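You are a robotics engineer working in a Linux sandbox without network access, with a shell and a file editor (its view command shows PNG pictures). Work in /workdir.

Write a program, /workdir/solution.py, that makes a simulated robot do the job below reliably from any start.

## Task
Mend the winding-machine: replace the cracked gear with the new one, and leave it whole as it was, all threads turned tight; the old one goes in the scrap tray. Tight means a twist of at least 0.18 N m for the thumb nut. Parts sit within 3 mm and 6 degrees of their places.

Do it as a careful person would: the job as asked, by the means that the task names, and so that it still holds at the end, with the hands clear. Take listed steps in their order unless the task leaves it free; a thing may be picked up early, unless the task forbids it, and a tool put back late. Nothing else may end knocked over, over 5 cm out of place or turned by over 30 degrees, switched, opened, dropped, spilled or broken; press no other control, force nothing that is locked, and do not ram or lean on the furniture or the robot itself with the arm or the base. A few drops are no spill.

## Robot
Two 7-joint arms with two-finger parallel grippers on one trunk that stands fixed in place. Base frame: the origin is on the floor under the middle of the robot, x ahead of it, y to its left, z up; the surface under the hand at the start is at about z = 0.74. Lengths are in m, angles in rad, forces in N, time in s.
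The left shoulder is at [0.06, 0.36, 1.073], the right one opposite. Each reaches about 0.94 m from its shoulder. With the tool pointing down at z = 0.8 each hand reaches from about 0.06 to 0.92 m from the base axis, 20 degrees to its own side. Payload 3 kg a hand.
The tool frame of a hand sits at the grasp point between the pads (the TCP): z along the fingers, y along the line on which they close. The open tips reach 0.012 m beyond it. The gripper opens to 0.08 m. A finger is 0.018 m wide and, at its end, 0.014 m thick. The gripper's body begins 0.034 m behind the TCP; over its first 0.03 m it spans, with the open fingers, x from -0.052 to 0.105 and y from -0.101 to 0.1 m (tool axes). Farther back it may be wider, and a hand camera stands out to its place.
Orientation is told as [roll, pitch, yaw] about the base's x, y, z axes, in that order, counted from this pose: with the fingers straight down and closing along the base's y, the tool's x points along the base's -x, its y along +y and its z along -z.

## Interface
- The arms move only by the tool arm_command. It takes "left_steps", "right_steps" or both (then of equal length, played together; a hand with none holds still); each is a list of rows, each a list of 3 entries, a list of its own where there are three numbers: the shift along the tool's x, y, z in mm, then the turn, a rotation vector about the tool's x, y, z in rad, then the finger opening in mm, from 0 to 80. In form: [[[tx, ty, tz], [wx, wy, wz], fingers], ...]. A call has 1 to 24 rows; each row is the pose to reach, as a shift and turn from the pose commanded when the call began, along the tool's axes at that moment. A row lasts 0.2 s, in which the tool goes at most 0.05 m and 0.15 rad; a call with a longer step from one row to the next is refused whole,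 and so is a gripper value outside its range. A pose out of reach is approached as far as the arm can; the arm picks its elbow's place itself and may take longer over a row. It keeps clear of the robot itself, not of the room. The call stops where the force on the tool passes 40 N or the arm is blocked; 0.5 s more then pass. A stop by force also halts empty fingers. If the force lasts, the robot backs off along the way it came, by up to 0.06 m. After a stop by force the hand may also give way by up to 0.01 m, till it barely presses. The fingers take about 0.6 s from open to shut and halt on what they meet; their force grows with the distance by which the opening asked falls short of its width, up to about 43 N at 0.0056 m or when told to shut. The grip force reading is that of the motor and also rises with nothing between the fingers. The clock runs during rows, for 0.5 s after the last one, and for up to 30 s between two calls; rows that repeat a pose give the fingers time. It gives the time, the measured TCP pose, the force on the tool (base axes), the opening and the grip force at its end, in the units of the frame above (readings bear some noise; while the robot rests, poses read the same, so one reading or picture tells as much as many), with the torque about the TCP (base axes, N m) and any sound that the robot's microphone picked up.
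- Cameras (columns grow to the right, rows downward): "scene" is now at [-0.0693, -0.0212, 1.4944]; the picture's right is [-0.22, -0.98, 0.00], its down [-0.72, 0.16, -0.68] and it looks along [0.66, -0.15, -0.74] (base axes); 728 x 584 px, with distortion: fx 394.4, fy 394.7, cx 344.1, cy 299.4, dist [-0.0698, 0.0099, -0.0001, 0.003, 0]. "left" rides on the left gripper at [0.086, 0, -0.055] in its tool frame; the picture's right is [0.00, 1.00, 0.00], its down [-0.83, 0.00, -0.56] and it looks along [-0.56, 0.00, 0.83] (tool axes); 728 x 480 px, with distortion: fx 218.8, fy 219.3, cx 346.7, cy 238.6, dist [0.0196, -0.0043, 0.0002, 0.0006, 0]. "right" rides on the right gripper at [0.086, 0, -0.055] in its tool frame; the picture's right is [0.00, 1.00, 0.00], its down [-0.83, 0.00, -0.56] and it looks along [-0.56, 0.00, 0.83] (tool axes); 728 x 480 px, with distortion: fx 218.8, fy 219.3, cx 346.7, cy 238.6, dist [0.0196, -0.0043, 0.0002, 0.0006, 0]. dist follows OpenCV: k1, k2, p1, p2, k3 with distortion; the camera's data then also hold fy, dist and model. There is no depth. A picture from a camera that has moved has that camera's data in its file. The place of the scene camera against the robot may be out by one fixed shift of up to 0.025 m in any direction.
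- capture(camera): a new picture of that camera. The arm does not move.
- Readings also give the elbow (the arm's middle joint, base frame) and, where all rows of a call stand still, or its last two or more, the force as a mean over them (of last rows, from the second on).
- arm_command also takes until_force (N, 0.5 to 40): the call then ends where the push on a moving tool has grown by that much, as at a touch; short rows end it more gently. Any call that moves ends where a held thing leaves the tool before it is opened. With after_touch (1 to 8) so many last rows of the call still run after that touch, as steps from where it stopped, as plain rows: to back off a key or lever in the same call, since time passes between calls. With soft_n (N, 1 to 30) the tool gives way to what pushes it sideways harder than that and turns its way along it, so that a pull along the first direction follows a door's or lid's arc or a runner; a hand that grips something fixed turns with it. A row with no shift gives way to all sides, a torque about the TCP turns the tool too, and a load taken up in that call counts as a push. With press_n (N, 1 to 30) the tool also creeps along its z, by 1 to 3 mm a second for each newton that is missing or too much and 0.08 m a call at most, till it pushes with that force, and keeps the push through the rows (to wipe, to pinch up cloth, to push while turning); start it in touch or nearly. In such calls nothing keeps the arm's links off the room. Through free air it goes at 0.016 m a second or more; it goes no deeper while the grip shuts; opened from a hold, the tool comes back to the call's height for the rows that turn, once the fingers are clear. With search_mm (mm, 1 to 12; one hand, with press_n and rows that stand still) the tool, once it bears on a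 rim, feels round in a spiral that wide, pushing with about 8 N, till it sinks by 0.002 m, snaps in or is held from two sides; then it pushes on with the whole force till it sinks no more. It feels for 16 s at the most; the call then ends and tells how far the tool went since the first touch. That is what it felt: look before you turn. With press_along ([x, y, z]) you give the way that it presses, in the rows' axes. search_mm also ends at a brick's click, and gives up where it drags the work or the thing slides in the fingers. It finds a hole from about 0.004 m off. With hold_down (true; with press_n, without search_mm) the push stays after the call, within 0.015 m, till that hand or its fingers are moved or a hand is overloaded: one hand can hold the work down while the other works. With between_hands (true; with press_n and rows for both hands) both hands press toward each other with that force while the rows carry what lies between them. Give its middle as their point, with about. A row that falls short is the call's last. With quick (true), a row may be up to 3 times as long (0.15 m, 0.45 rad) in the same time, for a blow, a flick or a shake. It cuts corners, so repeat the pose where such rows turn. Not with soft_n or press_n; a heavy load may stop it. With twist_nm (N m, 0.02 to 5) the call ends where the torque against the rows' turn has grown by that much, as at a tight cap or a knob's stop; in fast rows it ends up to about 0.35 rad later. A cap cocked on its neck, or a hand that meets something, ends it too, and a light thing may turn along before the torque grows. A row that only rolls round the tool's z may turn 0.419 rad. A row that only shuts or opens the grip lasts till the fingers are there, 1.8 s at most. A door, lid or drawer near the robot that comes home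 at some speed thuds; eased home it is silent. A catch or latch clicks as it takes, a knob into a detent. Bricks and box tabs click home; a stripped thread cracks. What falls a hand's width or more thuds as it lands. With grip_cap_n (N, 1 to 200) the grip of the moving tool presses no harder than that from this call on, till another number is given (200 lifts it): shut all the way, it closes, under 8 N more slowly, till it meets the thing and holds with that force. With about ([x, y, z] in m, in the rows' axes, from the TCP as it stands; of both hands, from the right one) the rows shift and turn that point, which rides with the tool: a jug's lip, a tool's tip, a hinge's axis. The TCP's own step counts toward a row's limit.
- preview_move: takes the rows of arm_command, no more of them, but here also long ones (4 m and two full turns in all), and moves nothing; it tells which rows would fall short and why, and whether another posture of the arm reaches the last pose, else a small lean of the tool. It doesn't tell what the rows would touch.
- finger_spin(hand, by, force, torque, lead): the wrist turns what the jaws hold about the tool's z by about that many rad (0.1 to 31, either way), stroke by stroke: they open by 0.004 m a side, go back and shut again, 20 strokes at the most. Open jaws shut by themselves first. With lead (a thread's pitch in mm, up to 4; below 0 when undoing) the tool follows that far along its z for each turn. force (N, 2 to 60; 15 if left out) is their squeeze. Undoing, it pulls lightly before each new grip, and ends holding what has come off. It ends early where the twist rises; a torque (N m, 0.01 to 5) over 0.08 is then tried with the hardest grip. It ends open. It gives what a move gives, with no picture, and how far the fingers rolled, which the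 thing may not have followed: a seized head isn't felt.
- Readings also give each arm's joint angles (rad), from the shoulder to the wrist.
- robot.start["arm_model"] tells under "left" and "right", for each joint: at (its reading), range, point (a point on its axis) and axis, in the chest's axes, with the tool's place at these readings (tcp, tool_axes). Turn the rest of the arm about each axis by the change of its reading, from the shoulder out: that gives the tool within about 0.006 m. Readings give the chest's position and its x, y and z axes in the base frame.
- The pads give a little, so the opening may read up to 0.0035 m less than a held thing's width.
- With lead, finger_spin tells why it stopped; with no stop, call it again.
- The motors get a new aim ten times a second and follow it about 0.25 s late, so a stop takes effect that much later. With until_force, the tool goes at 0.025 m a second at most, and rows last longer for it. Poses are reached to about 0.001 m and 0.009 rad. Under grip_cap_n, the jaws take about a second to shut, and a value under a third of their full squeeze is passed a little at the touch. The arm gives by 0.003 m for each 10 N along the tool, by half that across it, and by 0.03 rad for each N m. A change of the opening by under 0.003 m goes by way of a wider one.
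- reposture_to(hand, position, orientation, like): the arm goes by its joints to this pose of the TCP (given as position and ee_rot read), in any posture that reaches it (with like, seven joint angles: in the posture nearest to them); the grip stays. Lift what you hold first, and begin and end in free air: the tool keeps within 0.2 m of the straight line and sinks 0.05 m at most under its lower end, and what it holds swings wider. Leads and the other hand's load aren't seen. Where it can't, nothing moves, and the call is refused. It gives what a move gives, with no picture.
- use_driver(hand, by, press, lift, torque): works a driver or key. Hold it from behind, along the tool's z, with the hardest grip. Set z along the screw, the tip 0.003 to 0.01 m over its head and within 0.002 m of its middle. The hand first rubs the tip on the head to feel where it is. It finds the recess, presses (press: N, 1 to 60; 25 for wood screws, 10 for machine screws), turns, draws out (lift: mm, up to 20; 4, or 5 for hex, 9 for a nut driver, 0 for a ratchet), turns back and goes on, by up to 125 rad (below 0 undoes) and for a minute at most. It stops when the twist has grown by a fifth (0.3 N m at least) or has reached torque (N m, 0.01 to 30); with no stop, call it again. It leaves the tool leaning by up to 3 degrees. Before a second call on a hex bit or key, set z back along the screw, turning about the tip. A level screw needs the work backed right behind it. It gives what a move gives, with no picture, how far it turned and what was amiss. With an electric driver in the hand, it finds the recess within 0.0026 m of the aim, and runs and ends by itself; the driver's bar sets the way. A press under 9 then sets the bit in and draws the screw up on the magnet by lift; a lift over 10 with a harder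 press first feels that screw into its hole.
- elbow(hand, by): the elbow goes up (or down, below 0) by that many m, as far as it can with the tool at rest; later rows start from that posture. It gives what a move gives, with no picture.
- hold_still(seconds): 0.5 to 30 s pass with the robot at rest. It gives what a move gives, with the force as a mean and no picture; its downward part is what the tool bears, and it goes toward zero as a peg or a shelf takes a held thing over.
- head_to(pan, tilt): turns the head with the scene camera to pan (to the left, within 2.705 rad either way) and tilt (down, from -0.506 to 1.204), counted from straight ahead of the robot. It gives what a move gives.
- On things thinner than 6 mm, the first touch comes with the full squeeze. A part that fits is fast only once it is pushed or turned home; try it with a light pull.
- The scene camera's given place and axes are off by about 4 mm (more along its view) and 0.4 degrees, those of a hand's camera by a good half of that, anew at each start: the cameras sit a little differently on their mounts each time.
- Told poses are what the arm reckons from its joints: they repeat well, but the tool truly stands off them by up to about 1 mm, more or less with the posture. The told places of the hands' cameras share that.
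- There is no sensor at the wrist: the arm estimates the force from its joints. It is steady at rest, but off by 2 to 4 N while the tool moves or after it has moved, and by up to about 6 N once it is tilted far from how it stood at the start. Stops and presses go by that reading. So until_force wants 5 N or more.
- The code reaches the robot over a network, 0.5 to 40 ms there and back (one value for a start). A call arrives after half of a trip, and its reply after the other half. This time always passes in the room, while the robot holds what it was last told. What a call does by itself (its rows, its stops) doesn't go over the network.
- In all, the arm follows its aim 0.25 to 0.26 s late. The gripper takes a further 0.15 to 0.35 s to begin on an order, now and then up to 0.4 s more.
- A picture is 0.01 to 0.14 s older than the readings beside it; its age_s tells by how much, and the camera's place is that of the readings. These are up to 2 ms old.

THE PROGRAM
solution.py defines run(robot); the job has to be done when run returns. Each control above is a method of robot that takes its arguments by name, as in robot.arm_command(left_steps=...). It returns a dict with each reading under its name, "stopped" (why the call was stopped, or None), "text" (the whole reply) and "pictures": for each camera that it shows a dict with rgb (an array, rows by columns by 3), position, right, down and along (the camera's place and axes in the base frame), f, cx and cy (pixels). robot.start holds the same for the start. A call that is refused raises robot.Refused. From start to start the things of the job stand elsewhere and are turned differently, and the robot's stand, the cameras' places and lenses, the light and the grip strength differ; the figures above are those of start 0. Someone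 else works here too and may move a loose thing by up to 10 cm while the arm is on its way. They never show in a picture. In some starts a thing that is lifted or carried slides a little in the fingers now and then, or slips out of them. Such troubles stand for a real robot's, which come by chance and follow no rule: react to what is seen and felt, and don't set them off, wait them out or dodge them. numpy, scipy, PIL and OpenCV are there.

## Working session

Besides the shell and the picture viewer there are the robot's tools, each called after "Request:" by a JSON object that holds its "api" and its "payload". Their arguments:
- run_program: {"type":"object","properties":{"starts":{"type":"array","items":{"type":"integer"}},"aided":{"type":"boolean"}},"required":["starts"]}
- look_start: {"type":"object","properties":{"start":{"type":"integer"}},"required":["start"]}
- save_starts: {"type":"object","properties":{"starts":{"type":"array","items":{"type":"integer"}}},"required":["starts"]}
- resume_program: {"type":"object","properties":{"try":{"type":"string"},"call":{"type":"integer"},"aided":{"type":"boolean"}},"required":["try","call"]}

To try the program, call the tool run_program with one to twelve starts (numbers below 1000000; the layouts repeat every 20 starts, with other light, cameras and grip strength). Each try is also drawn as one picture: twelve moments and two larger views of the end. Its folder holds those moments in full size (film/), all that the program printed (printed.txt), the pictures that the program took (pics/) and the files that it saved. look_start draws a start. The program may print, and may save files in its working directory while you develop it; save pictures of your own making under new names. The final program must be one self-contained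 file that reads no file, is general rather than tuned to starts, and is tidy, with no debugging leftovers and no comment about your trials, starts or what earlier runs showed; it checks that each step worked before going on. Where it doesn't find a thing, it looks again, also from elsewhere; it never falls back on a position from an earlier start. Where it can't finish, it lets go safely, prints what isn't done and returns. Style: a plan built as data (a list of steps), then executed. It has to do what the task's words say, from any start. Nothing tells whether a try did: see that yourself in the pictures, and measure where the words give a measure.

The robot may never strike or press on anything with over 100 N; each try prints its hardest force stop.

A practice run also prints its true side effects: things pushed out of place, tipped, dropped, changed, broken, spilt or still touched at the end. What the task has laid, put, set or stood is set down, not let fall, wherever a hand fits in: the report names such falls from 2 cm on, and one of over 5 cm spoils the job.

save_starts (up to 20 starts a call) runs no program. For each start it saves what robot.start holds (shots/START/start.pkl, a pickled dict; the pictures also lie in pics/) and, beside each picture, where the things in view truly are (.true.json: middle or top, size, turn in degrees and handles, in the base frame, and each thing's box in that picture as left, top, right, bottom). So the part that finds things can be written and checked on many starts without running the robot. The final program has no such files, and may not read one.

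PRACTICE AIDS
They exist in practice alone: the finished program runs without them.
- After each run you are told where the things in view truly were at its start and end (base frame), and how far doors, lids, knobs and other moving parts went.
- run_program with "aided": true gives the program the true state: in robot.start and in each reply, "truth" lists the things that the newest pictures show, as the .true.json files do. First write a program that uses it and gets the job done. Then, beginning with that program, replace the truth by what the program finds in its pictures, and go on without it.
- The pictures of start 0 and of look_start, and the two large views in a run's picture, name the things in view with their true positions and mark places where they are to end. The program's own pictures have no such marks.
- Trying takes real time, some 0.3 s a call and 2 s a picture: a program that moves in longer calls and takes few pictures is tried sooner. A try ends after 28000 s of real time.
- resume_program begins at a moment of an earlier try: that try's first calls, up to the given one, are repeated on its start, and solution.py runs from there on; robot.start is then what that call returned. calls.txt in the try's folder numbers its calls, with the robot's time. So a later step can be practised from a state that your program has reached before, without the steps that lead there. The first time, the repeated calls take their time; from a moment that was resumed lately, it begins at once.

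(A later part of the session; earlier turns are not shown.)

```bash
cd /workdir && cat src/a_head.py src/b_parts.py src/c_vision.py
```

```text
"""Mend the cone winder: strip it down to the cracked gear, swap that gear, build it up again.

PLAN, at the end of this file, lists the steps. Each step looks at what it is about to handle,
does its work, and checks the outcome; a step that went wrong is tried again from what is seen.

Frames are 4x4 matrices in the robot's base frame, all with z up in their usual attitude.
A part's frame lies on its axis at its foot. The winder's lies under the middle of its plate,
y along the bridge. A hand's lies at the TCP, y along the closing line, x away from its camera.
"""
import copy
from dataclasses import dataclass
from functools import cached_property

import cv2
import numpy as np
from scipy.spatial import ConvexHull, cKDTree
from scipy.spatial.transform import Rotation

MM = 0.001
DEG = np.pi / 180
TURN = 2 * np.pi


class Setback(Exception):
    """Something did not go as expected; the step may be tried again."""


# ---------------------------------------------------------------- geometry

inverse = np.linalg.inv
norm = np.linalg.norm


def pose(x=0.0, y=0.0, z=0.0, yaw=0.0, pitch=0.0, roll=0.0):
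    result = np.eye(4)
    result[:3, :3] = Rotation.from_euler("xyz", [roll, pitch, yaw]).as_matrix()
    result[:3, 3] = x, y, z
    return result


def placed(frame, points):
    return np.asarray(points, float) @ frame[:3, :3].T + frame[:3, 3]


def nudged(frame, shift=(0, 0, 0), turn=(0, 0, 0)):
    """The frame shifted along the base's axes and turned about them at its own origin."""
    result = frame.copy()
    result[:3, :3] = Rotation.from_rotvec(turn).as_matrix() @ frame[:3, :3]
    result[:3, 3] += shift
    return result


def raised(frame, height):
    return nudged(frame, (0, 0, height))


def turned(frame, yaw):
    return nudged(frame, turn=(0, 0, yaw))


def all_round(frame, step):
    """The frame turned about its own z by each multiple of the step."""
    return [frame @ pose(yaw=k * step) for k in range(round(TURN / step))]


def levelled(frame):
    return pose(*frame[:3, 3], yaw_of(frame))


def gap(start, end):
    """Shift and turn, in the base's axes, that take one frame to the other."""
    turn = Rotation.from_matrix(end[:3, :3] @ start[:3, :3].T).as_rotvec()
    return end[:3, 3] - start[:3, 3], turn


def apart(a, b):
    """Level distance between two frames."""
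    return norm(a[:2, 3] - b[:2, 3])


def above(a, b):
    return a[2, 3] - b[2, 3]


def yaw_of(frame):
    return np.arctan2(-frame[0, 1], frame[1, 1])


def tilt_of(frame):
    return np.arccos(np.clip(frame[2, 2], -1, 1))


def wrapped(angle, period=TURN):
    return (angle + period / 2) % period - period / 2


# ---------------------------------------------------------------- the things of the job
# A shape is a list of convex pieces, each given by its corners. Sizes here are written in mm.

def lathe(*profile, sides=24, x=0.0, y=0.0, phase=0.0):
    """A turned piece from (radius, height) pairs."""
    angles = phase + np.arange(sides) * TURN / sides
    return np.array([(x + r * np.cos(a), y + r * np.sin(a), z) for r, z in profile for a in angles]) * MM


def block(x, y, z, rounding=0.0):
    low, high = np.array([x, y, z], float).T
    arc = np.linspace(0, TURN / 4, 4 if rounding else 1)
    ball = np.array([(np.cos(a) * np.cos(b), np.sin(a) * np.cos(b), np.sin(b)) for a in arc for b in arc])
    corner = (high - low) / 2 + (ball - 1) * rounding
    sides = [(i, j, k) for i in (-1, 1) for j in (-1, 1) for k in (-1, 1)]
    return np.concatenate([(low + high) / 2 + corner * side for side in sides]) * MM


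def toothed(count, root, flank, heights):
    """A wheel; flank holds the (radius, half width) pairs of one tooth."""
    tooth = np.array([(r, side * half, z) for r, half in flank for side in (-1, 1) for z in heights]) * MM
    disc = lathe(*[(root, z) for z in heights], sides=2 * count)
    return [disc] + [placed(pose(yaw=k * TURN / count), tooth) for k in range(count)]


def filled(shape, spacing=5 * MM):
    """Points all through a shape."""
    points = []
    for piece in shape:
        axes = [np.linspace(a, b, 2 + int((b - a) / spacing)) for a, b in zip(piece.min(0), piece.max(0))]
        grid = np.stack(np.meshgrid(*axes), -1).reshape(-1, 3)
        faces = ConvexHull(piece).equations
        points.append(grid[(grid @ faces[:, :3].T + faces[:, 3]).max(1) < 0.8 * MM])
    return np.concatenate(points)


MAT, PURPLE, GREEN, RED, ORANGE, LIGHT, DARK = range(7)
NOT_MAT = (PURPLE, GREEN, RED, ORANGE, LIGHT, DARK)
BRIGHTER, DARKER, UNLIKE = "brighter", "darker", "unlike"
ANY = 15 * DEG  # between the directions that are tried where any would do
HEX_PROBES = (0, 5, -5, 10, -10, 15, -15, 20, -20, 25, -25, 30)


@dataclass
class Mark:
    """An outline that can be matched in a picture."""
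    shape: list
    look: object       # its colours, or how it differs from what is around it
    behind: list = ()  # a shape of the same thing that may cover it


@dataclass(eq=False)
class Kind:
    """What a thing looks like, and how it is held and seated."""
    solid: list
    colours: tuple
    marks: list
    sure: float = 0.6       # share of its outlines that must fit for it to count as seen
    period: float = 0.0     # turn after which its outline looks the same; 0 if it is round
    grip: float = 0.0       # height of the TCP over its foot
    width: float = 0.0      # between the pads
    opening: float = 0.0    # of the fingers as they come and go
    grip_turn: float = ANY  # between two directions from which it can be held
    seat_turn: float = ANY  # between two directions in which it fits its seat
    entry: float = 0.0      # height over its seat at which it is free of the winder
    push: float = 7.0       # N that seat it or draw it off
    proud: float = 2.5 * MM  # height over its seat that may be left after that push
    probes: tuple = (0, 0)  # turns, in degrees, at which it is offered to its seat
    lean: float = 0.0       # pitch in which it comes to rest

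    @cached_property
    def points(self):
        return filled(self.solid)

    @cached_property
    def height(self):
        return self.points[:, 2].max()

    def resting(self, x=0.0, y=0.0, z=0.0, yaw=0.0):
        """Its frame as it stands on a level surface."""
        sunk = placed(pose(pitch=self.lean), self.points)[:, 2].min()
        return pose(x, y, z - min(sunk, 0), yaw, self.lean)


AXLE_Y, PINION_Y, STUD_Y = 30.0, -42.6, 100.0
THREAD_PITCH, THREAD_LENGTH = 1 * MM, 6 * MM
PLATE_TOP, PLATE_LENGTH = 16 * MM, 250 * MM
# Turns of the pinion for one of the gear, and how pinion and crank stand when the gear's yaw is 0.
RATIO, PINION_PHASE, CRANK_PHASE = -3, 15 * DEG, -30 * DEG

PLATE = [block((-65.2, 65.2), (-125.3, 125.3), (2.3, 16.2), rounding=4.8)]
PINS = [lathe((3, 16), (3, 62), y=AXLE_Y)] + [lathe((7, 16), (7, 32), (3, 52), y=y) for y in (-STUD_Y, STUD_Y)]
WINDER = Kind(PLATE + PINS, (PURPLE,), [Mark(PLATE, (PURPLE,))], sure=0.7, period=180 * DEG)

TRAY_BODY = [np.concatenate([lathe((10, 1), (12, 19), x=x, y=y) for x in (-68.3, 68.3) for y in (-63, 63)])]
TRAY = Kind(TRAY_BODY, (LIGHT, DARK), [Mark(TRAY_BODY, (LIGHT, DARK)), Mark(TRAY_BODY, UNLIKE)],
            sure=0.62, period=180 * DEG)
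TRAY_FLOOR = 4 * MM

HEX_TOP = lathe((8.1, 35), sides=6)
HUB = [lathe((9.6, 0), (9.6, 24)), lathe((8.1, 24), (8.1, 35), sides=6)]
HUB_BORE = Mark([lathe((3.3, 35))], DARKER)
PINION_TEETH = toothed(12, 14.5, [(13.5, 2.0), (17.5, 1.9), (20.6, 0.7)], (0.5, 8.4))
PINION = Kind([lathe((20.6, 0), (20.6, 9))] + HUB, (LIGHT,), [Mark(PINION_TEETH + HUB, (LIGHT, DARK))],
              sure=0.45, period=30 * DEG)


def gear_kind(colour, sure):
    flank = [(49, 2.7), (53.5, 1.95), (56.3, 0.65)]
    marks = [Mark(toothed(36, 50.15, flank, (1, 9.1)), (colour, DARK)),
             Mark(toothed(36, 50.15, flank, (9.1,)), BRIGHTER)]
    return Kind([lathe((56.3, 0), (56.3, 9))] + HUB, (colour,), marks, sure, period=10 * DEG, grip=38 * MM,
                width=14 * MM, opening=36 * MM, grip_turn=60 * DEG, seat_turn=60 * DEG, entry=44 * MM,
                probes=(0, 2.5, -2.5, 5))


NEW_GEAR, CRACKED_GEAR = gear_kind(LIGHT, sure=0.45), gear_kind(ORANGE, sure=0.4)

BRIDGE_TOP = [block((-116.1, 116.1), (-18.1, 18.1), (7.9, 7.9))]
BRIDGE_HOLES = [lathe((r, 8), x=x) for r, x in ((10.1, AXLE_Y), (10.1, PINION_Y), (3.6, STUD_Y), (3.6, -STUD_Y))]
BRIDGE_ENDS = Mark(BRIDGE_TOP, (LIGHT,), [block((-106, 106), (-20, 20), (7.9, 7.9))])
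BRIDGE = Kind([block((-116, 116), (-18, 18), (0, 8))], (LIGHT,),
              [Mark(BRIDGE_TOP, (LIGHT,)), BRIDGE_ENDS, Mark(BRIDGE_HOLES, UNLIKE)], period=TURN,
              grip=13.5 * MM, width=36 * MM, opening=50 * MM, grip_turn=180 * DEG, seat_turn=TURN, entry=30 * MM)

NUT_KNOB = [lathe((12.9, 5.4), (13.2, 14.5), (11.9, 16))]
NUT = Kind(NUT_KNOB + [lathe((7, 0), (7, 6))], (DARK, LIGHT, ORANGE),
           [Mark(NUT_KNOB, DARKER), Mark([lathe((5.55, 16.2))], BRIGHTER), Mark([lathe((3.1, 16.1))], DARKER)],
           grip=15 * MM, width=25.2 * MM, opening=36 * MM, entry=12 * MM, proud=8 * MM)

CRANK_ARM = block((-42.3, 0), (-7.3, 7.3), (2.9, 12), rounding=1.5)
CRANK_HANDLE = [lathe((6.8, 12.4), (8, 15.4), (8, 36.6), (7.2, 38.6), (4.8, 40.3), x=-34.6)]
CRANK = Kind([lathe((14, 0), (14, 11)), CRANK_ARM] + CRANK_HANDLE, (DARK, LIGHT, ORANGE),
             [Mark(CRANK_HANDLE, UNLIKE), Mark([lathe((14.2, 9.8)), CRANK_ARM], DARKER, CRANK_HANDLE),
              Mark([lathe((8.3, 11.1), sides=6, phase=90 * DEG)], UNLIKE, CRANK_HANDLE)],
             period=TURN, grip=13.5 * MM, width=28 * MM, opening=44 * MM, grip_turn=180 * DEG, seat_turn=TURN,
             entry=20 * MM, probes=HEX_PROBES, lean=-4 * DEG)

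CAP_BODY = [lathe((8.9, 0.1), (8.85, 11.6), (8.5, 12.3))]
CAP = Kind(CAP_BODY, (RED,), [Mark(CAP_BODY, (RED,))], sure=0.55,
           grip=14.5 * MM, width=17.2 * MM, opening=36 * MM, entry=8 * MM, push=16.0)

CONE_BODY = [lathe((21.9, 0), (21.9, 13.6)), lathe((17.8, 10), (13.6, 76), (13, 79.5), (11.7, 81.2))]
CONE = Kind(CONE_BODY, (GREEN,), [Mark(CONE_BODY, (GREEN,))], sure=0.55,
            grip=57 * MM, width=30 * MM, opening=50 * MM, seat_turn=60 * DEG, entry=11 * MM, probes=HEX_PROBES)


# ---------------------------------------------------------------- seeing

# Typical log(red / green) and log(blue / green) of each hue; grey is split by brightness.
HUES = np.array([(MAT, -0.43, 0.01), (PURPLE, 0.24, 0.24), (GREEN, -0.27, -0.45), (RED, 0.62, 0.05),
                 (ORANGE, 0.28, -0.33), (LIGHT, 0.04, 0.02)], np.float32)
# How far a guess may be out, in shift and in turn.
STANDING = (5 * MM, 5 * MM, 0.15 * MM, 0.001, 0.001, 0.1)
ADRIFT = (5 * MM, 5 * MM, 5 * MM, 0.2, 0.2, 0.2)


def sample(image, pixels, border=cv2.BORDER_CONSTANT):
    """The image's values at a table of pixel positions."""
    table = np.clip(pixels, -99, 9999).astype(np.float32)
    return cv2.remap(image, table, None, cv2.INTER_LINEAR, borderMode=border)


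def camera_frame(picture):
    frame = pose(*picture["position"])
    axes = np.array([picture["right"], picture["down"], picture["along"]], float).T
    frame[:3, :3] = Rotation.from_matrix(axes).as_matrix()
    return frame


class View:
    """A picture, the frame of its camera, and a colour label for each pixel."""

    def __init__(self, picture, camera):
        self.camera = camera
        self.focal = np.array([picture["f"], picture.get("fy", picture["f"])])
        self.middle = np.array([picture["cx"], picture["cy"]]) - 0.5
        self.dist = np.asarray(picture.get("dist", np.zeros(5)), float)
        self.rgb = cv2.GaussianBlur(np.asarray(picture["rgb"], np.float32), (0, 0), 0.7)
        self.visible = np.ones(self.rgb.shape[:2], np.float32)
        self.labels = self.label_colours()
        self.masks = {}

    def label_colours(self):
        logs = np.log(self.rgb + 4)
        chroma = logs[..., [0, 2]] - logs[..., [1]]
        brightness = self.rgb.mean(2)
        mat = (chroma[..., 0] < -0.28) & (abs(chroma[..., 1]) < 0.2)
        level = brightness.mean()
        if mat.sum() > 2000:
            chroma -= (np.median(chroma[mat][::9], 0) - HUES[0, 1:]) * (0.5, 1)
            level = np.median(brightness[mat][::9])
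        nearest = np.argmax(chroma @ HUES[:, 1:].T - (HUES[:, 1:] ** 2).sum(1) / 2, 2)
        labels = HUES[:, 0].astype(np.uint8)[nearest]
        labels[(labels == LIGHT) & (brightness < 0.72 * level)] = DARK
        return labels

    def mask(self, colours):
        if colours not in self.masks:
            self.masks[colours] = np.isin(np.arange(DARK + 1), colours).astype(np.float32)[self.labels]
        return self.masks[colours]

    def within(self, frame):
        """The same picture for points that are given in another frame."""
        view = copy.copy(self)
        view.camera = inverse(frame) @ self.camera
        return view

    def pixels(self, points):
        """Where points appear; those behind the camera or far off its axis land far outside."""
        local = placed(inverse(self.camera), points)
        flat = local[..., :2] / np.maximum(local[..., 2:], 4 * MM)
        x, y = np.clip(flat[..., 0], -2.2, 2.2), np.clip(flat[..., 1], -2.2, 2.2)
        k1, k2, p1, p2, k3 = self.dist
        r2 = np.minimum(x * x + y * y, 4.8)
        radial = 1 + r2 * (k1 + r2 * (k2 + r2 * k3))
        skew = np.stack([2 * p1 * x * y + p2 * (r2 + 2 * x * x), p1 * (r2 + 2 * y * y) + 2 * p2 * x * y], -1)
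        return (flat * radial[..., None] + skew) * self.focal + self.middle

    def without(self, shape, frame):
        """The same picture, leaving out of all matching the pixels that this shape covers."""
        view = copy.copy(self)
        view.visible = self.visible.copy()
        for piece in shape:
            corners = np.clip(self.pixels(placed(frame, piece)), -20000, 20000)
            hull = cv2.convexHull(np.round(corners).astype(np.int32))
            cv2.fillConvexPoly(view.visible, hull, 0)
            cv2.polylines(view.visible, [hull], True, 0, 3)
        return view

    def shows(self, pixels):
        return sample(self.visible, pixels[None])[0] > 0.99

    def outline(self, shape, frame):
        """Points along the visible silhouette of a shape, and their outward normals in the picture."""
        corners = placed(frame, np.concatenate(shape))
        local = placed(inverse(self.camera), corners)
        depth = np.maximum(local[:, 2:], 4 * MM)
        flat = local[:, :2] / depth * self.focal
        rims, samples, first = [], [], 0
        for owner, piece in enumerate(shape):
            a = first + cv2.convexHull(flat[first:first + len(piece)].astype(np.float32), returnPoints=False)[:, 0]
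            b = np.roll(a, -1)
            first += len(piece)
            length = norm(flat[b] - flat[a], axis=1) + 1e-9
            outward = (flat[b] - flat[a])[:, ::-1] * (1, -1) / length[:, None]
            rims.append((outward, (outward * flat[a]).sum(1)))
            ends = np.cumsum(length)
            count = int(np.clip(ends[-1] / 2, 4, 500))
            along = (np.arange(count) + 0.5) * ends[-1] / count
            edge = np.searchsorted(ends, along)
            back = ((ends[edge] - along) / length[edge])[:, None]
            a, b = a[edge], b[edge]
            share = back / depth[a] / (back / depth[a] + (1 - back) / depth[b])
            samples.append((corners[a] * share + corners[b] * (1 - share), flat[a] * back + flat[b] * (1 - back),
                            outward[edge], np.full(count, owner)))
        points, pixels, normals, owners = map(np.concatenate, zip(*samples))
        at = self.pixels(points)
        free = self.shows(at - 2 * normals) & self.shows(at + 2 * normals)
        for owner, (outward, offset) in enumerate(rims):
            free &= (owners == owner) | (((pixels + normals) @ outward.T - offset).max(1) > 0)
        return points[free], normals[free]

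    def edges(self, pixels, normals, look, reach):
        """How far along each normal a rim with this look lies, and whether there is one."""
        steps = np.arange(-reach - 2.5, reach + 2.6, 0.5)
        line = pixels[:, None] + steps[:, None] * normals[:, None]
        colour = sample(self.rgb, line, cv2.BORDER_REPLICATE)
        contrast = colour[:, :-8] - colour[:, 8:]
        contrast /= norm(contrast, axis=2, keepdims=True) + 1e-6
        slope = ((colour[:, 2:-6] - colour[:, 6:-2]) * contrast).sum(2)
        before, peak, after, steps = slope[:, :-2], slope[:, 1:-1], slope[:, 2:], steps[5:-5]
        merit = np.minimum(peak, 40) * (peak >= np.maximum(before, after)) * (peak > 6)
        merit *= 1 - 0.5 * abs(steps) / reach
        if look in (BRIGHTER, DARKER):
            merit *= (contrast[:, 1:-1].sum(2) > 0) == (look == BRIGHTER)
        elif look != UNLIKE:
            inside = sample(self.mask(look), line)
            gate = inside[:, :-10] * (1 - inside[:, 10:])
            merit *= gate * (gate > 0.4)
        best = np.arange(len(line)), np.argmax(merit, 1)
        fine = (after - before)[best] / np.maximum(4 * (2 * peak - before - after)[best], 1e-3)
        return steps[best[1]] + np.clip(fine, -0.25, 0.25), merit[best] > 0

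    def misfit(self, mark, frame, reach):
        """Outline points, how far a shift moves each across the outline, their misses, and which were found."""
        points, normals = (self.without(mark.behind, frame) if mark.behind else self).outline(mark.shape, frame)
        if not len(points):
            return points, points, np.zeros(0), np.zeros(0, bool)
        at = self.pixels(points)
        moved = self.pixels(points[:, None] + np.eye(3) * 1e-5) - at[:, None]
        return (points, (moved * normals[:, None]).sum(2) / 1e-5) + self.edges(at, normals, mark.look, reach)


def coverage(views, colours, points):
    """For each row of points, the share of the visible ones that show one of the colours."""
    hits, seen = 0.0, 1e-3
    for view in views:
        pixels = view.pixels(points)
        hits = hits + sample(view.mask(colours) * view.visible, pixels).sum(1)
        seen = seen + sample(view.visible, pixels).sum(1)
    return hits / np.maximum(seen, points.shape[1] / 3)


def grid(frame, size, step):
    """A table of spots over a rectangle around the frame."""
    x, y = (np.arange(-side / 2, side / 2, step) for side in size)
    return placed(frame, np.stack(np.meshgrid(x, y, [0]), -1)[:, :, 0])


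def largest_patch(views, colours, height):
    """Frame (y along its length) and size of the rectangle around the largest patch of these colours on a level."""
    spots = grid(pose(0.58, 0, height), (0.8, 1.7), 5 * MM)
    pixels = [view.pixels(spots) for view in views]
    seen = sum(sample(view.visible, at) for view, at in zip(views, pixels))
    hits = sum(sample(view.visible * view.mask(colours), at) for view, at in zip(views, pixels))
    shown = cv2.morphologyEx((hits > 0.4 * seen + 0.1).astype(np.uint8), cv2.MORPH_OPEN, np.ones((3, 3)))
    patches = cv2.connectedComponents(cv2.dilate(shown, np.ones((15, 15))))[1][shown > 0]
    if not len(patches):
        return pose(z=height), [0, 0]
    inside = spots[shown > 0][patches == np.bincount(patches).argmax()]
    middle, size, angle = cv2.minAreaRect(inside[:, :2].astype(np.float32))
    return pose(*middle, height, wrapped(angle + 90 * (size[0] > size[1]), 180) * DEG), sorted(size)


def robust_step(slope, miss, found, doubt, strayed, reach):
    """The change of parameters that explains the misses, heedless of stray ones, within the doubt."""
    stiffness, step = 1 / np.square(doubt), np.zeros(len(doubt))
    for scale in (reach, reach / 2, reach / 3, reach / 4, reach / 4):
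        weighted = slope.T * (found / (1 + ((miss - slope @ step) / scale) ** 2))
        step = np.linalg.solve(weighted @ slope + np.diag(stiffness), weighted @ miss - stiffness * strayed)
    return step


@dataclass
class Match:
    frame: np.ndarray
    share: float  # of the visible outline that lies on fitting edges


def match(views, marks, guess, doubt=STANDING, reaches=(8, 5, 3, 2, 2)):
    """Move a thing's outlines from a guessed frame onto the edges in the pictures."""
    frame = guess
    for reach in reaches:
        rows = [[view.misfit(mark, frame, reach) for view in views] for mark in marks]
        points, slope, miss, found = map(np.concatenate, zip(*sum(rows, [])))
        slope = np.hstack([slope, np.cross(points - frame[:3, 3], slope)])
        step = robust_step(slope, miss, found, doubt, np.concatenate(gap(guess, frame)), reach)
        frame = nudged(frame, step[:3], step[3:])
    ends = np.cumsum([sum(len(row[0]) for row in mark) for mark in rows])
    hits = np.split(found & (abs(miss - slope @ step) < 1.1), ends[:-1])
    shares = [mark.mean() for mark in hits if len(mark) >= 8]
    return Match(frame, float(np.mean(shares)) if shares else 0.0)


def best(matches):
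    return max(matches, key=lambda found: found.share)


def match_turned(views, kind, guess, doubt=STANDING):
    """Like match, for a thing that may be turned any way about its axis."""
    count = int(np.clip(kind.period / (15 * DEG), 3, 24)) if kind.period else 1
    turns = wrapped(np.arange(count) / count, 1) * kind.period
    rough = best(match(views, kind.marks, turned(guess, turn), doubt, (8, 4, 2)) for turn in turns)
    return match(views, kind.marks, rough.frame, doubt, (4, 2, 2))


def guesses(views, kind, spots, attitudes, count=4):
    """Frames, one of the attitudes on one of the spots, at which a patch of the thing's colours fits it."""
    compass = lathe((1, -0.1), (1, 0.1), sides=20) / MM
    scored = []
    for attitude in attitudes:
        points = placed(attitude, kind.points)
        middle = points.mean(0)
        rim = points[np.argmax(points @ compass.T, 0)]
        rim = np.concatenate([rim, (rim + np.roll(rim, 1, 0)) / 2])
        outward = np.tile(compass * (1, 1, 0), (2, 1))
        inner = middle + 0.92 * (np.random.default_rng(0).permutation(points)[:120] - middle)
        outer = np.concatenate([rim + 4 * MM * outward, rim + 9 * MM * outward])
        near = spots[coverage(views, kind.colours, spots[:, None] + inner[:8]) > 0.45][:, None]
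        if len(near):
            score = coverage(views, kind.colours, near + inner) - coverage(views, kind.colours, near + outer)
            scored += [(score[k], nudged(attitude, near[k, 0]), middle + near[k, 0]) for k in np.argsort(-score)[:60]]
    kept = []
    for score, frame, middle in sorted(scored, key=lambda entry: -entry[0]):
        if score > 0.25 and len(kept) < count and all(norm(middle - other) > 15 * MM for _, other in kept):
            kept.append((frame, middle))
    return [frame for frame, _ in kept]


def hexagon_yaw(view, frame, yaws):
    """Of these yaws, the one at which the edges of a wheel's hexagon show best."""
    bore = match([view], [HUB_BORE], frame, reaches=(4, 3, 2))
    place = (bore.frame if bore.share > 0.7 else frame)[:3, 3]
    along = np.linspace(0.15, 0.85, 9)[:, None]
    scores = []
    for yaw in yaws:
        top = placed(pose(*place, yaw), HEX_TOP)
        front = top[np.argsort(norm(top - view.camera[:3, 3], axis=1))[:3]]
        starts = view.pixels(np.concatenate([top, front]))[:, None]
        runs = view.pixels(np.concatenate([np.roll(top, 1, 0), front - (0, 0, 10 * MM)]))[:, None] - starts
        across = runs[..., ::-1] * (1, -1) / norm(runs, axis=2, keepdims=True)
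        sides = [sample(view.rgb, starts + runs * along + side * across) for side in (-0.8, 0.8)]
        scores.append(np.sqrt(norm((sides[0] - sides[1]).mean(1), axis=1) + 1).sum())
    return yaws[int(np.argmax(scores))]
```

```bash
cd /workdir && cat src/d_hand.py src/e_bench.py
```

```text
# ---------------------------------------------------------------- a hand

TABLE_HEIGHT = 0.74
REACH = 0.78  # level distance from the shoulder, with the fingers pointing down
TO_TOOL_AXES = np.array([-1, 1, -1])


def finger_pair(opening, corners):
    """One piece on each finger, from corners (half width, outward from the pad's face, height) in mm."""
    return [np.array([(i * x, side * (opening / MM / 2 + y), z) for x, y, z in corners for i in (-1, 1)]) * MM
            for side in (-1, 1)]


OPEN_PADS = Mark(finger_pair(80 * MM, [(6.7, -0.3, -11.1), (6.7, 10.5, -11.15), (8.75, 0.1, -7),
                                       (9.2, 0.1, 5.2), (9.5, 8.95, 5.25)]), (DARK,))


def hand_in_picture(opening):
    return (finger_pair(opening, [(9, 0, -11.5), (9, 14.5, -11.5), (10, 0, 6), (10, 16, 6)])
            + finger_pair(opening, [(10, 6, 5), (10, 17, 4), (15, 20, 36), (15, 48, 36), (12, 36, 18)])
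            + [block((-17, 60), (-110, 110), (34, 70))])


def hand_boxes(opening):
    """Boxes that together hold the gripper."""
    steps = [(9, 0, 14, -12), (11, 0, 30, 4), (15, 0, 48, 16)]
    fingers = [finger_pair(opening, [(x, inner, z), (x, outer, z)]) for x, inner, outer, z in steps]
    return sum(fingers, [block((-105, 52), (-101, 101), (34, 34))])


def lowest(frame, boxes, obstacles, margin):
    """The least height of the frame at which these boxes in it, widened by the margin, stay over the obstacles."""
    flat = placed(inverse(levelled(frame)), obstacles)[:, :2]
    under = [np.all((flat > box.min(0)[:2] - margin) & (flat < box.max(0)[:2] + margin), 1) for box in boxes]
    return max(obstacles[these, 2].max(initial=0) - box[:, 2].min() for box, these in zip(boxes, under))


def calibrated(shots, mount, winder=None):
    """The camera's true frame on the hand, and the winder's, from (view, hand frame) with the fingers wide open."""
    error, plate = np.eye(4), np.eye(4) if winder is None else winder
    doubt = (4 * MM,) * 3 + (0.005,) * 3 + (20 * MM,) * 3 + (0.0005, 0.0005, 0.3)
    for reach in (16, 12, 8, 5, 3, 2, 2):
        rows = []
        for view, at in shots:
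            view.camera = at @ error @ mount
            sights = [(OPEN_PADS, at, 0)] + ([] if winder is None else [(WINDER.marks[0], plate, 1)])
            for mark, frame, is_plate in sights:
                points, slope, miss, found = view.misfit(mark, frame, reach)
                local = slope @ at[:3, :3]
                by_camera = -np.hstack([local, np.cross(placed(inverse(at), points), local)])
                by_plate = is_plate * np.hstack([slope, np.cross(points - plate[:3, 3], slope)])
                rows.append((np.hstack([by_camera, by_plate]), miss, found))
        strayed = np.concatenate(gap(np.eye(4), error) + gap(levelled(plate), plate))
        step = robust_step(*map(np.concatenate, zip(*rows)), doubt, strayed, reach)
        error, plate = nudged(error, step[:3], step[3:6]), nudged(plate, step[6:9], step[9:])
    for view, at in shots:
        view.camera = at @ error @ mount
    return error @ mount, levelled(plate)


class Hand:
    """Moves one arm, takes its pictures and keeps track of what it holds."""

    def __init__(self, robot, side):
        self.robot, self.side = robot, side
        model = robot.start["arm_model"][side]
        self.shoulder = pose(*model["point"][0])
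        self.rest = pose(0.40, 0.42 if side == "left" else -0.42, TABLE_HEIGHT + 0.31)
        self.wrist_sense = -np.sign(np.dot(model["axis"][-1], model["tool_axes"][2]))
        self.wrist_range = np.array(model["range"][-1])
        self.opening = 80 * MM  # of the fingers whenever they hold nothing
        self.load = None        # the part that they hold
        self.hold = None        # that part's frame in the hand
        self.note(robot.start)
        self.told_mount = self.mount = inverse(self.at) @ camera_frame(robot.start["pictures"][side])

    def note(self, reply):
        roll, pitch, yaw = reply[f"{self.side}_ee_rot"]
        self.at = pose(*reply[f"{self.side}_position"], yaw, pitch, roll)
        self.width = reply[f"{self.side}_gripper_width"]
        self.yaw_room = np.sort((self.wrist_range - reply[f"{self.side}_joint angles"][-1]) * self.wrist_sense)
        self.heard = str(reply.get("heard", ""))

    def reaches(self, frame):
        return apart(self.shoulder, frame) < REACH

    def within_reach(self, frame):
        back = gap(frame, self.shoulder)[0] * (1, 1, 0)
        return nudged(frame, back * max(0, 1 - REACH / norm(back)))

    def send(self, rows, **options):
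        """Play rows of (shift, turn) in the hand's axes; returns why the arm stopped, if it did."""
        fingers = 0 if self.load else round(self.opening / MM, 1)
        steps = [[(TO_TOOL_AXES * shift / MM).tolist(), (TO_TOOL_AXES * turn).tolist(), fingers]
                 for shift, turn in rows]
        reply = self.robot.arm_command(**{f"{self.side}_steps": steps}, **options)
        self.note(reply)
        stopped = reply["stopped"] or ""
        if self.load and (self.width < 4 * MM or "left the tool" in stopped):
            lost, self.load = self.load, None
            raise Setback(f"the {lost.name} is not in the fingers")
        return stopped

    def path(self, target, pace=40 * MM):
        """Frames, a row apart, from here to the target, turning the way that the wrist allows."""
        middle = self.yaw_room.mean()
        yaw = middle + wrapped(yaw_of(target) - yaw_of(self.at) - middle)
        shift, lean = gap(self.at, turned(target, -yaw))
        count = int(max(norm(shift) / pace, (abs(yaw) + norm(lean)) / 0.135)) + 1
        return [turned(nudged(self.at, shift * share, lean * share), yaw * share)
                for share in np.arange(1, count + 1) / count]

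    def follow(self, frames, **options):
        for first in range(0, len(frames), 24):
            stopped = self.send([gap(np.eye(4), inverse(self.at) @ frame) for frame in frames[first:first + 24]],
                                **options)
            if stopped:
                return stopped
        return ""

    def go(self, target):
        """Move through free air."""
        stopped = self.follow(self.path(target, 25 * MM if self.load else 40 * MM))
        if stopped:
            raise Setback(stopped)

    def align(self, target):
        """Move through free air, and take out what is left of the error."""
        for _ in range(2):
            shift, turn = gap(self.at, target)
            if norm(shift[:2]) < 0.45 * MM and abs(shift[2]) < 1 * MM and norm(turn) < 0.005:
                break
            self.go(target)
        if norm(gap(self.at, target)[0]) > 3 * MM:
            raise Setback(f"the {self.side} hand does not reach")

    def feel(self, target, force, pace=3 * MM):
        """Move gently; tells whether something stopped the hand with that force."""
        return bool(self.follow(self.path(target, pace), until_force=force))

    def feel_for_hole(self, force):
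        self.follow([self.at] * 4, press_n=force, search_mm=4)

    def twist(self, yaw, lead=0.0, pace=0.41, **options):
        """Turn about the fingers' axis, rising by the lead for each turn; tells whether the torque stopped it."""
        angles = np.linspace(0, yaw, int(abs(yaw) / pace) + 2)[1:]
        stopped = self.send([(np.array([0, 0, lead * a / TURN]), np.array([0, 0, a])) for a in angles], **options)
        if stopped and "torque grew" not in stopped:
            raise Setback(stopped)
        return bool(stopped)

    def grip(self, part):
        self.load, self.hold = part, inverse(self.at) @ part.frame
        self.hold[1, 3] = 0
        self.follow([self.at])
        if abs(self.width - part.kind.width) > 2.5 * MM:
            self.let_go()
            raise Setback(f"the fingers did not close on the {part.name} as they should")

    def let_go(self):
        if self.load:
            self.load.frame, self.load = self.at @ self.hold, None
        self.follow([self.at])

    def shot(self):
        """A picture as it comes, and the hand's frame for it."""
        picture = self.robot.capture(camera=self.side)["pictures"][self.side]
        self.at[:3, :3] = (camera_frame(picture) @ inverse(self.told_mount))[:3, :3]
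        return View(picture, self.at @ self.mount), self.at.copy()

    def look(self):
        view, at = self.shot()
        return view.without(hand_in_picture(self.width), at)


# ---------------------------------------------------------------- the bench

CLEARANCE = 10 * MM  # kept from all things on the way
# Places of the hand (ahead, left, up, yaw) from which to see a spot on the mat and what is around it.
LOOKOUTS = [(0.045, 0, 0.15, 0), (-0.06, 0, 0.2, 0), (0, 0, 0.18, 90 * DEG), (0, 0, 0.18, 180 * DEG),
            (-0.04, 0.15, 0.22, 0), (-0.04, -0.15, 0.22, 0)]


@dataclass(eq=False)
class Thing:
    name: str
    kind: Kind
    seat: np.ndarray = None   # its frame on the winder
    berth: tuple = (0, 0)     # where it waits on the mat, in mm ahead and left of the winder
    frame: np.ndarray = None  # where it last rested


def on_winder(y, z, yaw=0.0):
    return pose(0, y * MM, z * MM, yaw)


class Bench:
    """Knows where the things are, looks for them, and leads the hands between them."""

    def __init__(self, robot):
        self.robot = robot
        self.left, self.right = Hand(robot, "left"), Hand(robot, "right")
        self.hand = self.right
        self.things = {thing.name: thing for thing in (
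            Thing("winder", WINDER),
            Thing("scrap tray", TRAY),
            Thing("pinion", PINION, on_winder(PINION_Y, 18)),
            Thing("cracked gear", CRACKED_GEAR, on_winder(AXLE_Y, 18), (0, 192)),
            Thing("new gear", NEW_GEAR, on_winder(AXLE_Y, 18), (0, -220)),
            Thing("bridge", BRIDGE, on_winder(0, 32, 90 * DEG), (-172, 0)),
            Thing("first nut", NUT, on_winder(-STUD_Y, 40), (-100, -40)),
            Thing("second nut", NUT, on_winder(STUD_Y, 40), (-100, 85)),
            Thing("crank", CRANK, on_winder(AXLE_Y, 42), (-100, -128)),
            Thing("cap", CAP, on_winder(AXLE_Y, 54), (-100, 22)),
            Thing("cone", CONE, on_winder(PINION_Y, 42), (-145, 240)))}
        self.winder, self.tray = self.things["winder"], self.things["scrap tray"]
        self.mat = None  # spots all over the mat

    # ---- what is known

    def seat(self, part):
        return self.winder.frame @ part.seat

    def is_mounted(self, part):
        return part.seat is not None and apart(part.frame, self.seat(part)) < 4 * MM

    def others(self, thing=None):
        return [other for other in self.things.values()
                if other.frame is not None and other not in (thing, self.hand.load)]

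    def obstacles(self, but=None):
        return np.concatenate([placed(other.frame, other.kind.points) for other in self.others(but)])

    # ---- looking

    def look(self):
        view, load = self.hand.look(), self.hand.load
        return view.without(load.kind.solid, self.hand.at @ self.hand.hold) if load else view

    def screened(self, view, things):
        for thing in things:
            view = view.without(thing.kind.solid, thing.frame)
        return view

    def sight(self, views, thing, guess, turning=False, doubt=STANDING):
        """The best match for a thing near the guess; turning, if it may be turned any way."""
        kind = thing.kind
        views = [self.screened(view, [other for other in self.others(thing) if above(other.frame, guess) > 3 * MM])
                 for view in views]
        if not kind.period:
            return match(views, kind.marks, guess, doubt[:5] + (1e-6,))
        if turning or kind.period <= 30 * DEG:
            return match_turned(views, kind, guess, doubt)
        return match(views, kind.marks, guess, doubt)

    def spot(self, views, thing):
        """The best match for a thing anywhere in these pictures."""
        kind = thing.kind
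        attitudes = [kind.resting(yaw=yaw) for yaw in np.arange(0, kind.period or DEG, 15 * DEG)]
        frames = guesses([self.screened(view, self.others(thing)) for view in views], kind, self.mat, attitudes)
        frames.append(self.winder.frame if thing.seat is None else self.seat(thing) @ pose(pitch=kind.lean))
        found = best(self.sight(views, thing, frame) for frame in frames)
        beside = lathe((5, 0), sides=4) if found.share < kind.sure + 0.15 else [(0, 0, 0)]
        return best([found] + [self.sight(views, thing, nudged(found.frame, shift)) for shift in beside])

    def overlook(self, frame, lookout=LOOKOUTS[0]):
        """A picture of a place, from no farther out than over the winder."""
        ahead, left, up, yaw = lookout
        x, _, z = self.winder.frame[:3, 3]
        self.travel(self.hand.within_reach(pose(min(frame[0, 3], x) + ahead, frame[1, 3] + left, z + up, yaw)))
        return self.look()

    def search(self, thing, around):
        """Look for a thing from several sides of a place, and from over each likely spot."""
        for lookout in LOOKOUTS:
            found = self.spot([self.overlook(around, lookout)], thing)
            if thing.kind.sure / 2 < found.share < thing.kind.sure:
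                found = self.spot([self.overlook(found.frame)], thing)
            if found.share >= thing.kind.sure:
                return found.frame
        raise Setback(f"the {thing.name} is nowhere to be seen")

    def locate(self, thing, look_at):
        """Look at a thing, following it if it has moved; returns the picture that shows it."""
        for _ in range(5):
            view = look_at(thing)
            last, found = thing.frame, self.sight([view], thing, thing.frame)
            if found.share < thing.kind.sure:
                thing.frame = self.search(thing, last)
                continue
            thing.frame = found.frame
            if apart(last, found.frame) < 2.5 * MM:
                return view
        raise Setback(f"the {thing.name} cannot be made out")

    def from_afar(self, thing):
        return self.overlook(thing.frame)

    def from_close_by(self, part):
        self.travel(raised(self.stance(part), part.kind.height - part.kind.grip + 28 * MM), part.kind.opening)
        return self.look()

    def locate_winder(self):
        """Follow the winder, which stands loose, and move what is on it along."""
        riders = {part: inverse(self.winder.frame) @ part.frame for part in self.others() if self.is_mounted(part)}
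        yaw = yaw_of(self.winder.frame)
        view = self.locate(self.winder, self.from_afar)
        self.winder.frame = min(all_round(self.winder.frame, 180 * DEG), key=lambda f: abs(wrapped(yaw_of(f) - yaw)))
        for part, place in riders.items():
            part.frame = self.winder.frame @ place
        return view

    def glance(self):
        """Roughly where the winder stands, by the head's camera."""
        pan, tilt = self.robot.start["head pan, tilt"]
        for turn in (0, 0.5, -0.5):
            self.robot.head_to(pan=pan + turn, tilt=tilt)
            picture = self.robot.capture(camera="scene")["pictures"]["scene"]
            frame, size = largest_patch([View(picture, camera_frame(picture))], (PURPLE,), TABLE_HEIGHT + PLATE_TOP)
            if abs(size[1] - PLATE_LENGTH) < 0.1:
                return frame
        raise Setback("the winder is nowhere to be seen")

    def survey(self):
        """Find all things, and how the right hand's camera sits on its mount."""
        for hand in (self.left, self.right):
            hand.go(hand.rest)
        shots, over = [], raised(self.glance(), 0.175)
        for yaw in (0, -70, 90, 180):
            self.hand.go(pose(*over[:3, 3], yaw * DEG))
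            shots.append(self.hand.shot())
        plate, _ = largest_patch([view for view, _ in shots], (PURPLE,), TABLE_HEIGHT + PLATE_TOP)
        self.hand.mount, winder = calibrated(shots, self.hand.told_mount, raised(plate, -PLATE_TOP))
        views = [view.without(hand_in_picture(self.hand.width), at) for view, at in shots]
        self.mat = grid(*largest_patch(views, (MAT,), winder[2, 3]), 4 * MM).reshape(-1, 3)
        self.take_stock(views, winder)
        for thing in (self.things["new gear"], self.tray):
            found = self.spot(views, thing)
            thing.frame = found.frame if found.share >= thing.kind.sure else self.search(thing, found.frame)

    def take_stock(self, views, winder):
        """Note which way the winder faces, and how its crank and wheels are turned."""
        cone, crank, old, new, pinion = map(self.things.get, ("cone", "crank", "cracked gear", "new gear", "pinion"))
        ways = all_round(winder, 180 * DEG)
        green = coverage(views, CONE.colours, np.array([placed(way @ cone.seat, CONE.points) for way in ways]))
        if green.max() < 0.7:
            raise Setback("the winder cannot be made out")
        self.winder.frame = ways[green.argmax()]
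        for part in self.things.values():
            if part.seat is not None and part is not new:
                part.frame = self.seat(part) @ pose(pitch=part.kind.lean)
        for part in (crank, old):
            part.frame = self.sight(views, part, part.frame, turning=True).frame
        crank_yaw, teeth_yaw = (yaw_of(inverse(self.winder.frame) @ part.frame) for part in (crank, old))
        yaw = crank_yaw - CRANK_PHASE + wrapped(teeth_yaw - crank_yaw + CRANK_PHASE, old.kind.period)
        for part, turn in ((old, yaw), (new, yaw), (crank, yaw + CRANK_PHASE), (pinion, PINION_PHASE + RATIO * yaw)):
            part.seat = pose(*part.seat[:3, 3], turn)
        old.frame, pinion.frame = self.seat(old), self.seat(pinion)

    # ---- moving

    def use(self, hand):
        """Work on with this hand, the other one out of the way."""
        if hand is not self.hand:
            self.withdraw()
            self.hand = hand

    def withdraw(self):
        self.hand.go(raised(self.hand.at, above(self.hand.rest, self.hand.at) / 2))
        self.hand.go(self.hand.rest)

    def travel(self, target, opening=None):
        """Rise, cross and sink to the target, no higher than what stands in the way asks for."""
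        hand, obstacles = self.hand, self.obstacles()
        boxes = hand_boxes(hand.width) + hand_boxes(opening or hand.width)
        if hand.load:
            boxes.append(placed(hand.hold, hand.load.kind.points))
        route = [hand.at] + hand.path(target, 10 * MM)
        height = max(lowest(frame, boxes, obstacles, CLEARANCE) for frame in route) + CLEARANCE
        if height > hand.at[2, 3] + 2 * MM:
            hand.go(raised(hand.at, height - hand.at[2, 3]))
        hand.opening = opening or hand.opening
        if height > target[2, 3] + 2 * MM:
            hand.go(raised(target, height - target[2, 3]))
        hand.go(target)

    def easiest(self, stances, part):
        """Of these frames of the hand, the least turned one in which it has room around the part; or None."""
        boxes, obstacles = hand_boxes(part.kind.opening), self.obstacles(but=part)
        for stance in sorted(stances, key=lambda frame: abs(wrapped(yaw_of(frame) - 6 * DEG))):
            if lowest(stance, boxes, obstacles, 2 * MM) < stance[2, 3]:
                return stance
        return None

    def stance(self, part):
        """The frame of the hand in which to grip a part."""
        stance = self.easiest(all_round(raised(levelled(part.frame), part.kind.grip), part.kind.grip_turn), part)
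        if stance is None:
            raise Setback(f"there is no room to grip the {part.name}")
        return stance

    def berth(self, part, views=()):
        """The frame of the hand in which to set its load down: on free mat, as near its berth as can be."""
        x, y, _ = self.winder.frame[:3, 3]
        kind, nearby = part.kind, cKDTree(self.obstacles()[:, :2])
        attitude = kind.resting(yaw=yaw_of(self.seat(part)))
        foot = placed(attitude, kind.points[kind.points[:, 2] < 8 * MM]) * (1, 1, 0)
        around = np.concatenate([foot[::3] + shift for shift in lathe((10, 0), sides=4)])
        for spot in self.mat[np.argsort(norm(self.mat[:, :2] - (x, y) - np.multiply(part.berth, MM), axis=1))][:4000:3]:
            if nearby.query((foot + spot)[:, :2])[0].min() < 7 * MM:
                continue
            if views and coverage(views, NOT_MAT, (around + spot)[None])[0] > 0.1:
                continue
            places = all_round(nudged(attitude, spot), kind.seat_turn)
            stance = self.easiest([place @ inverse(self.hand.hold) for place in places], part)
            if stance is not None and self.hand.reaches(stance):
                return stance
        raise Setback(f"there is no room for the {part.name}")
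```

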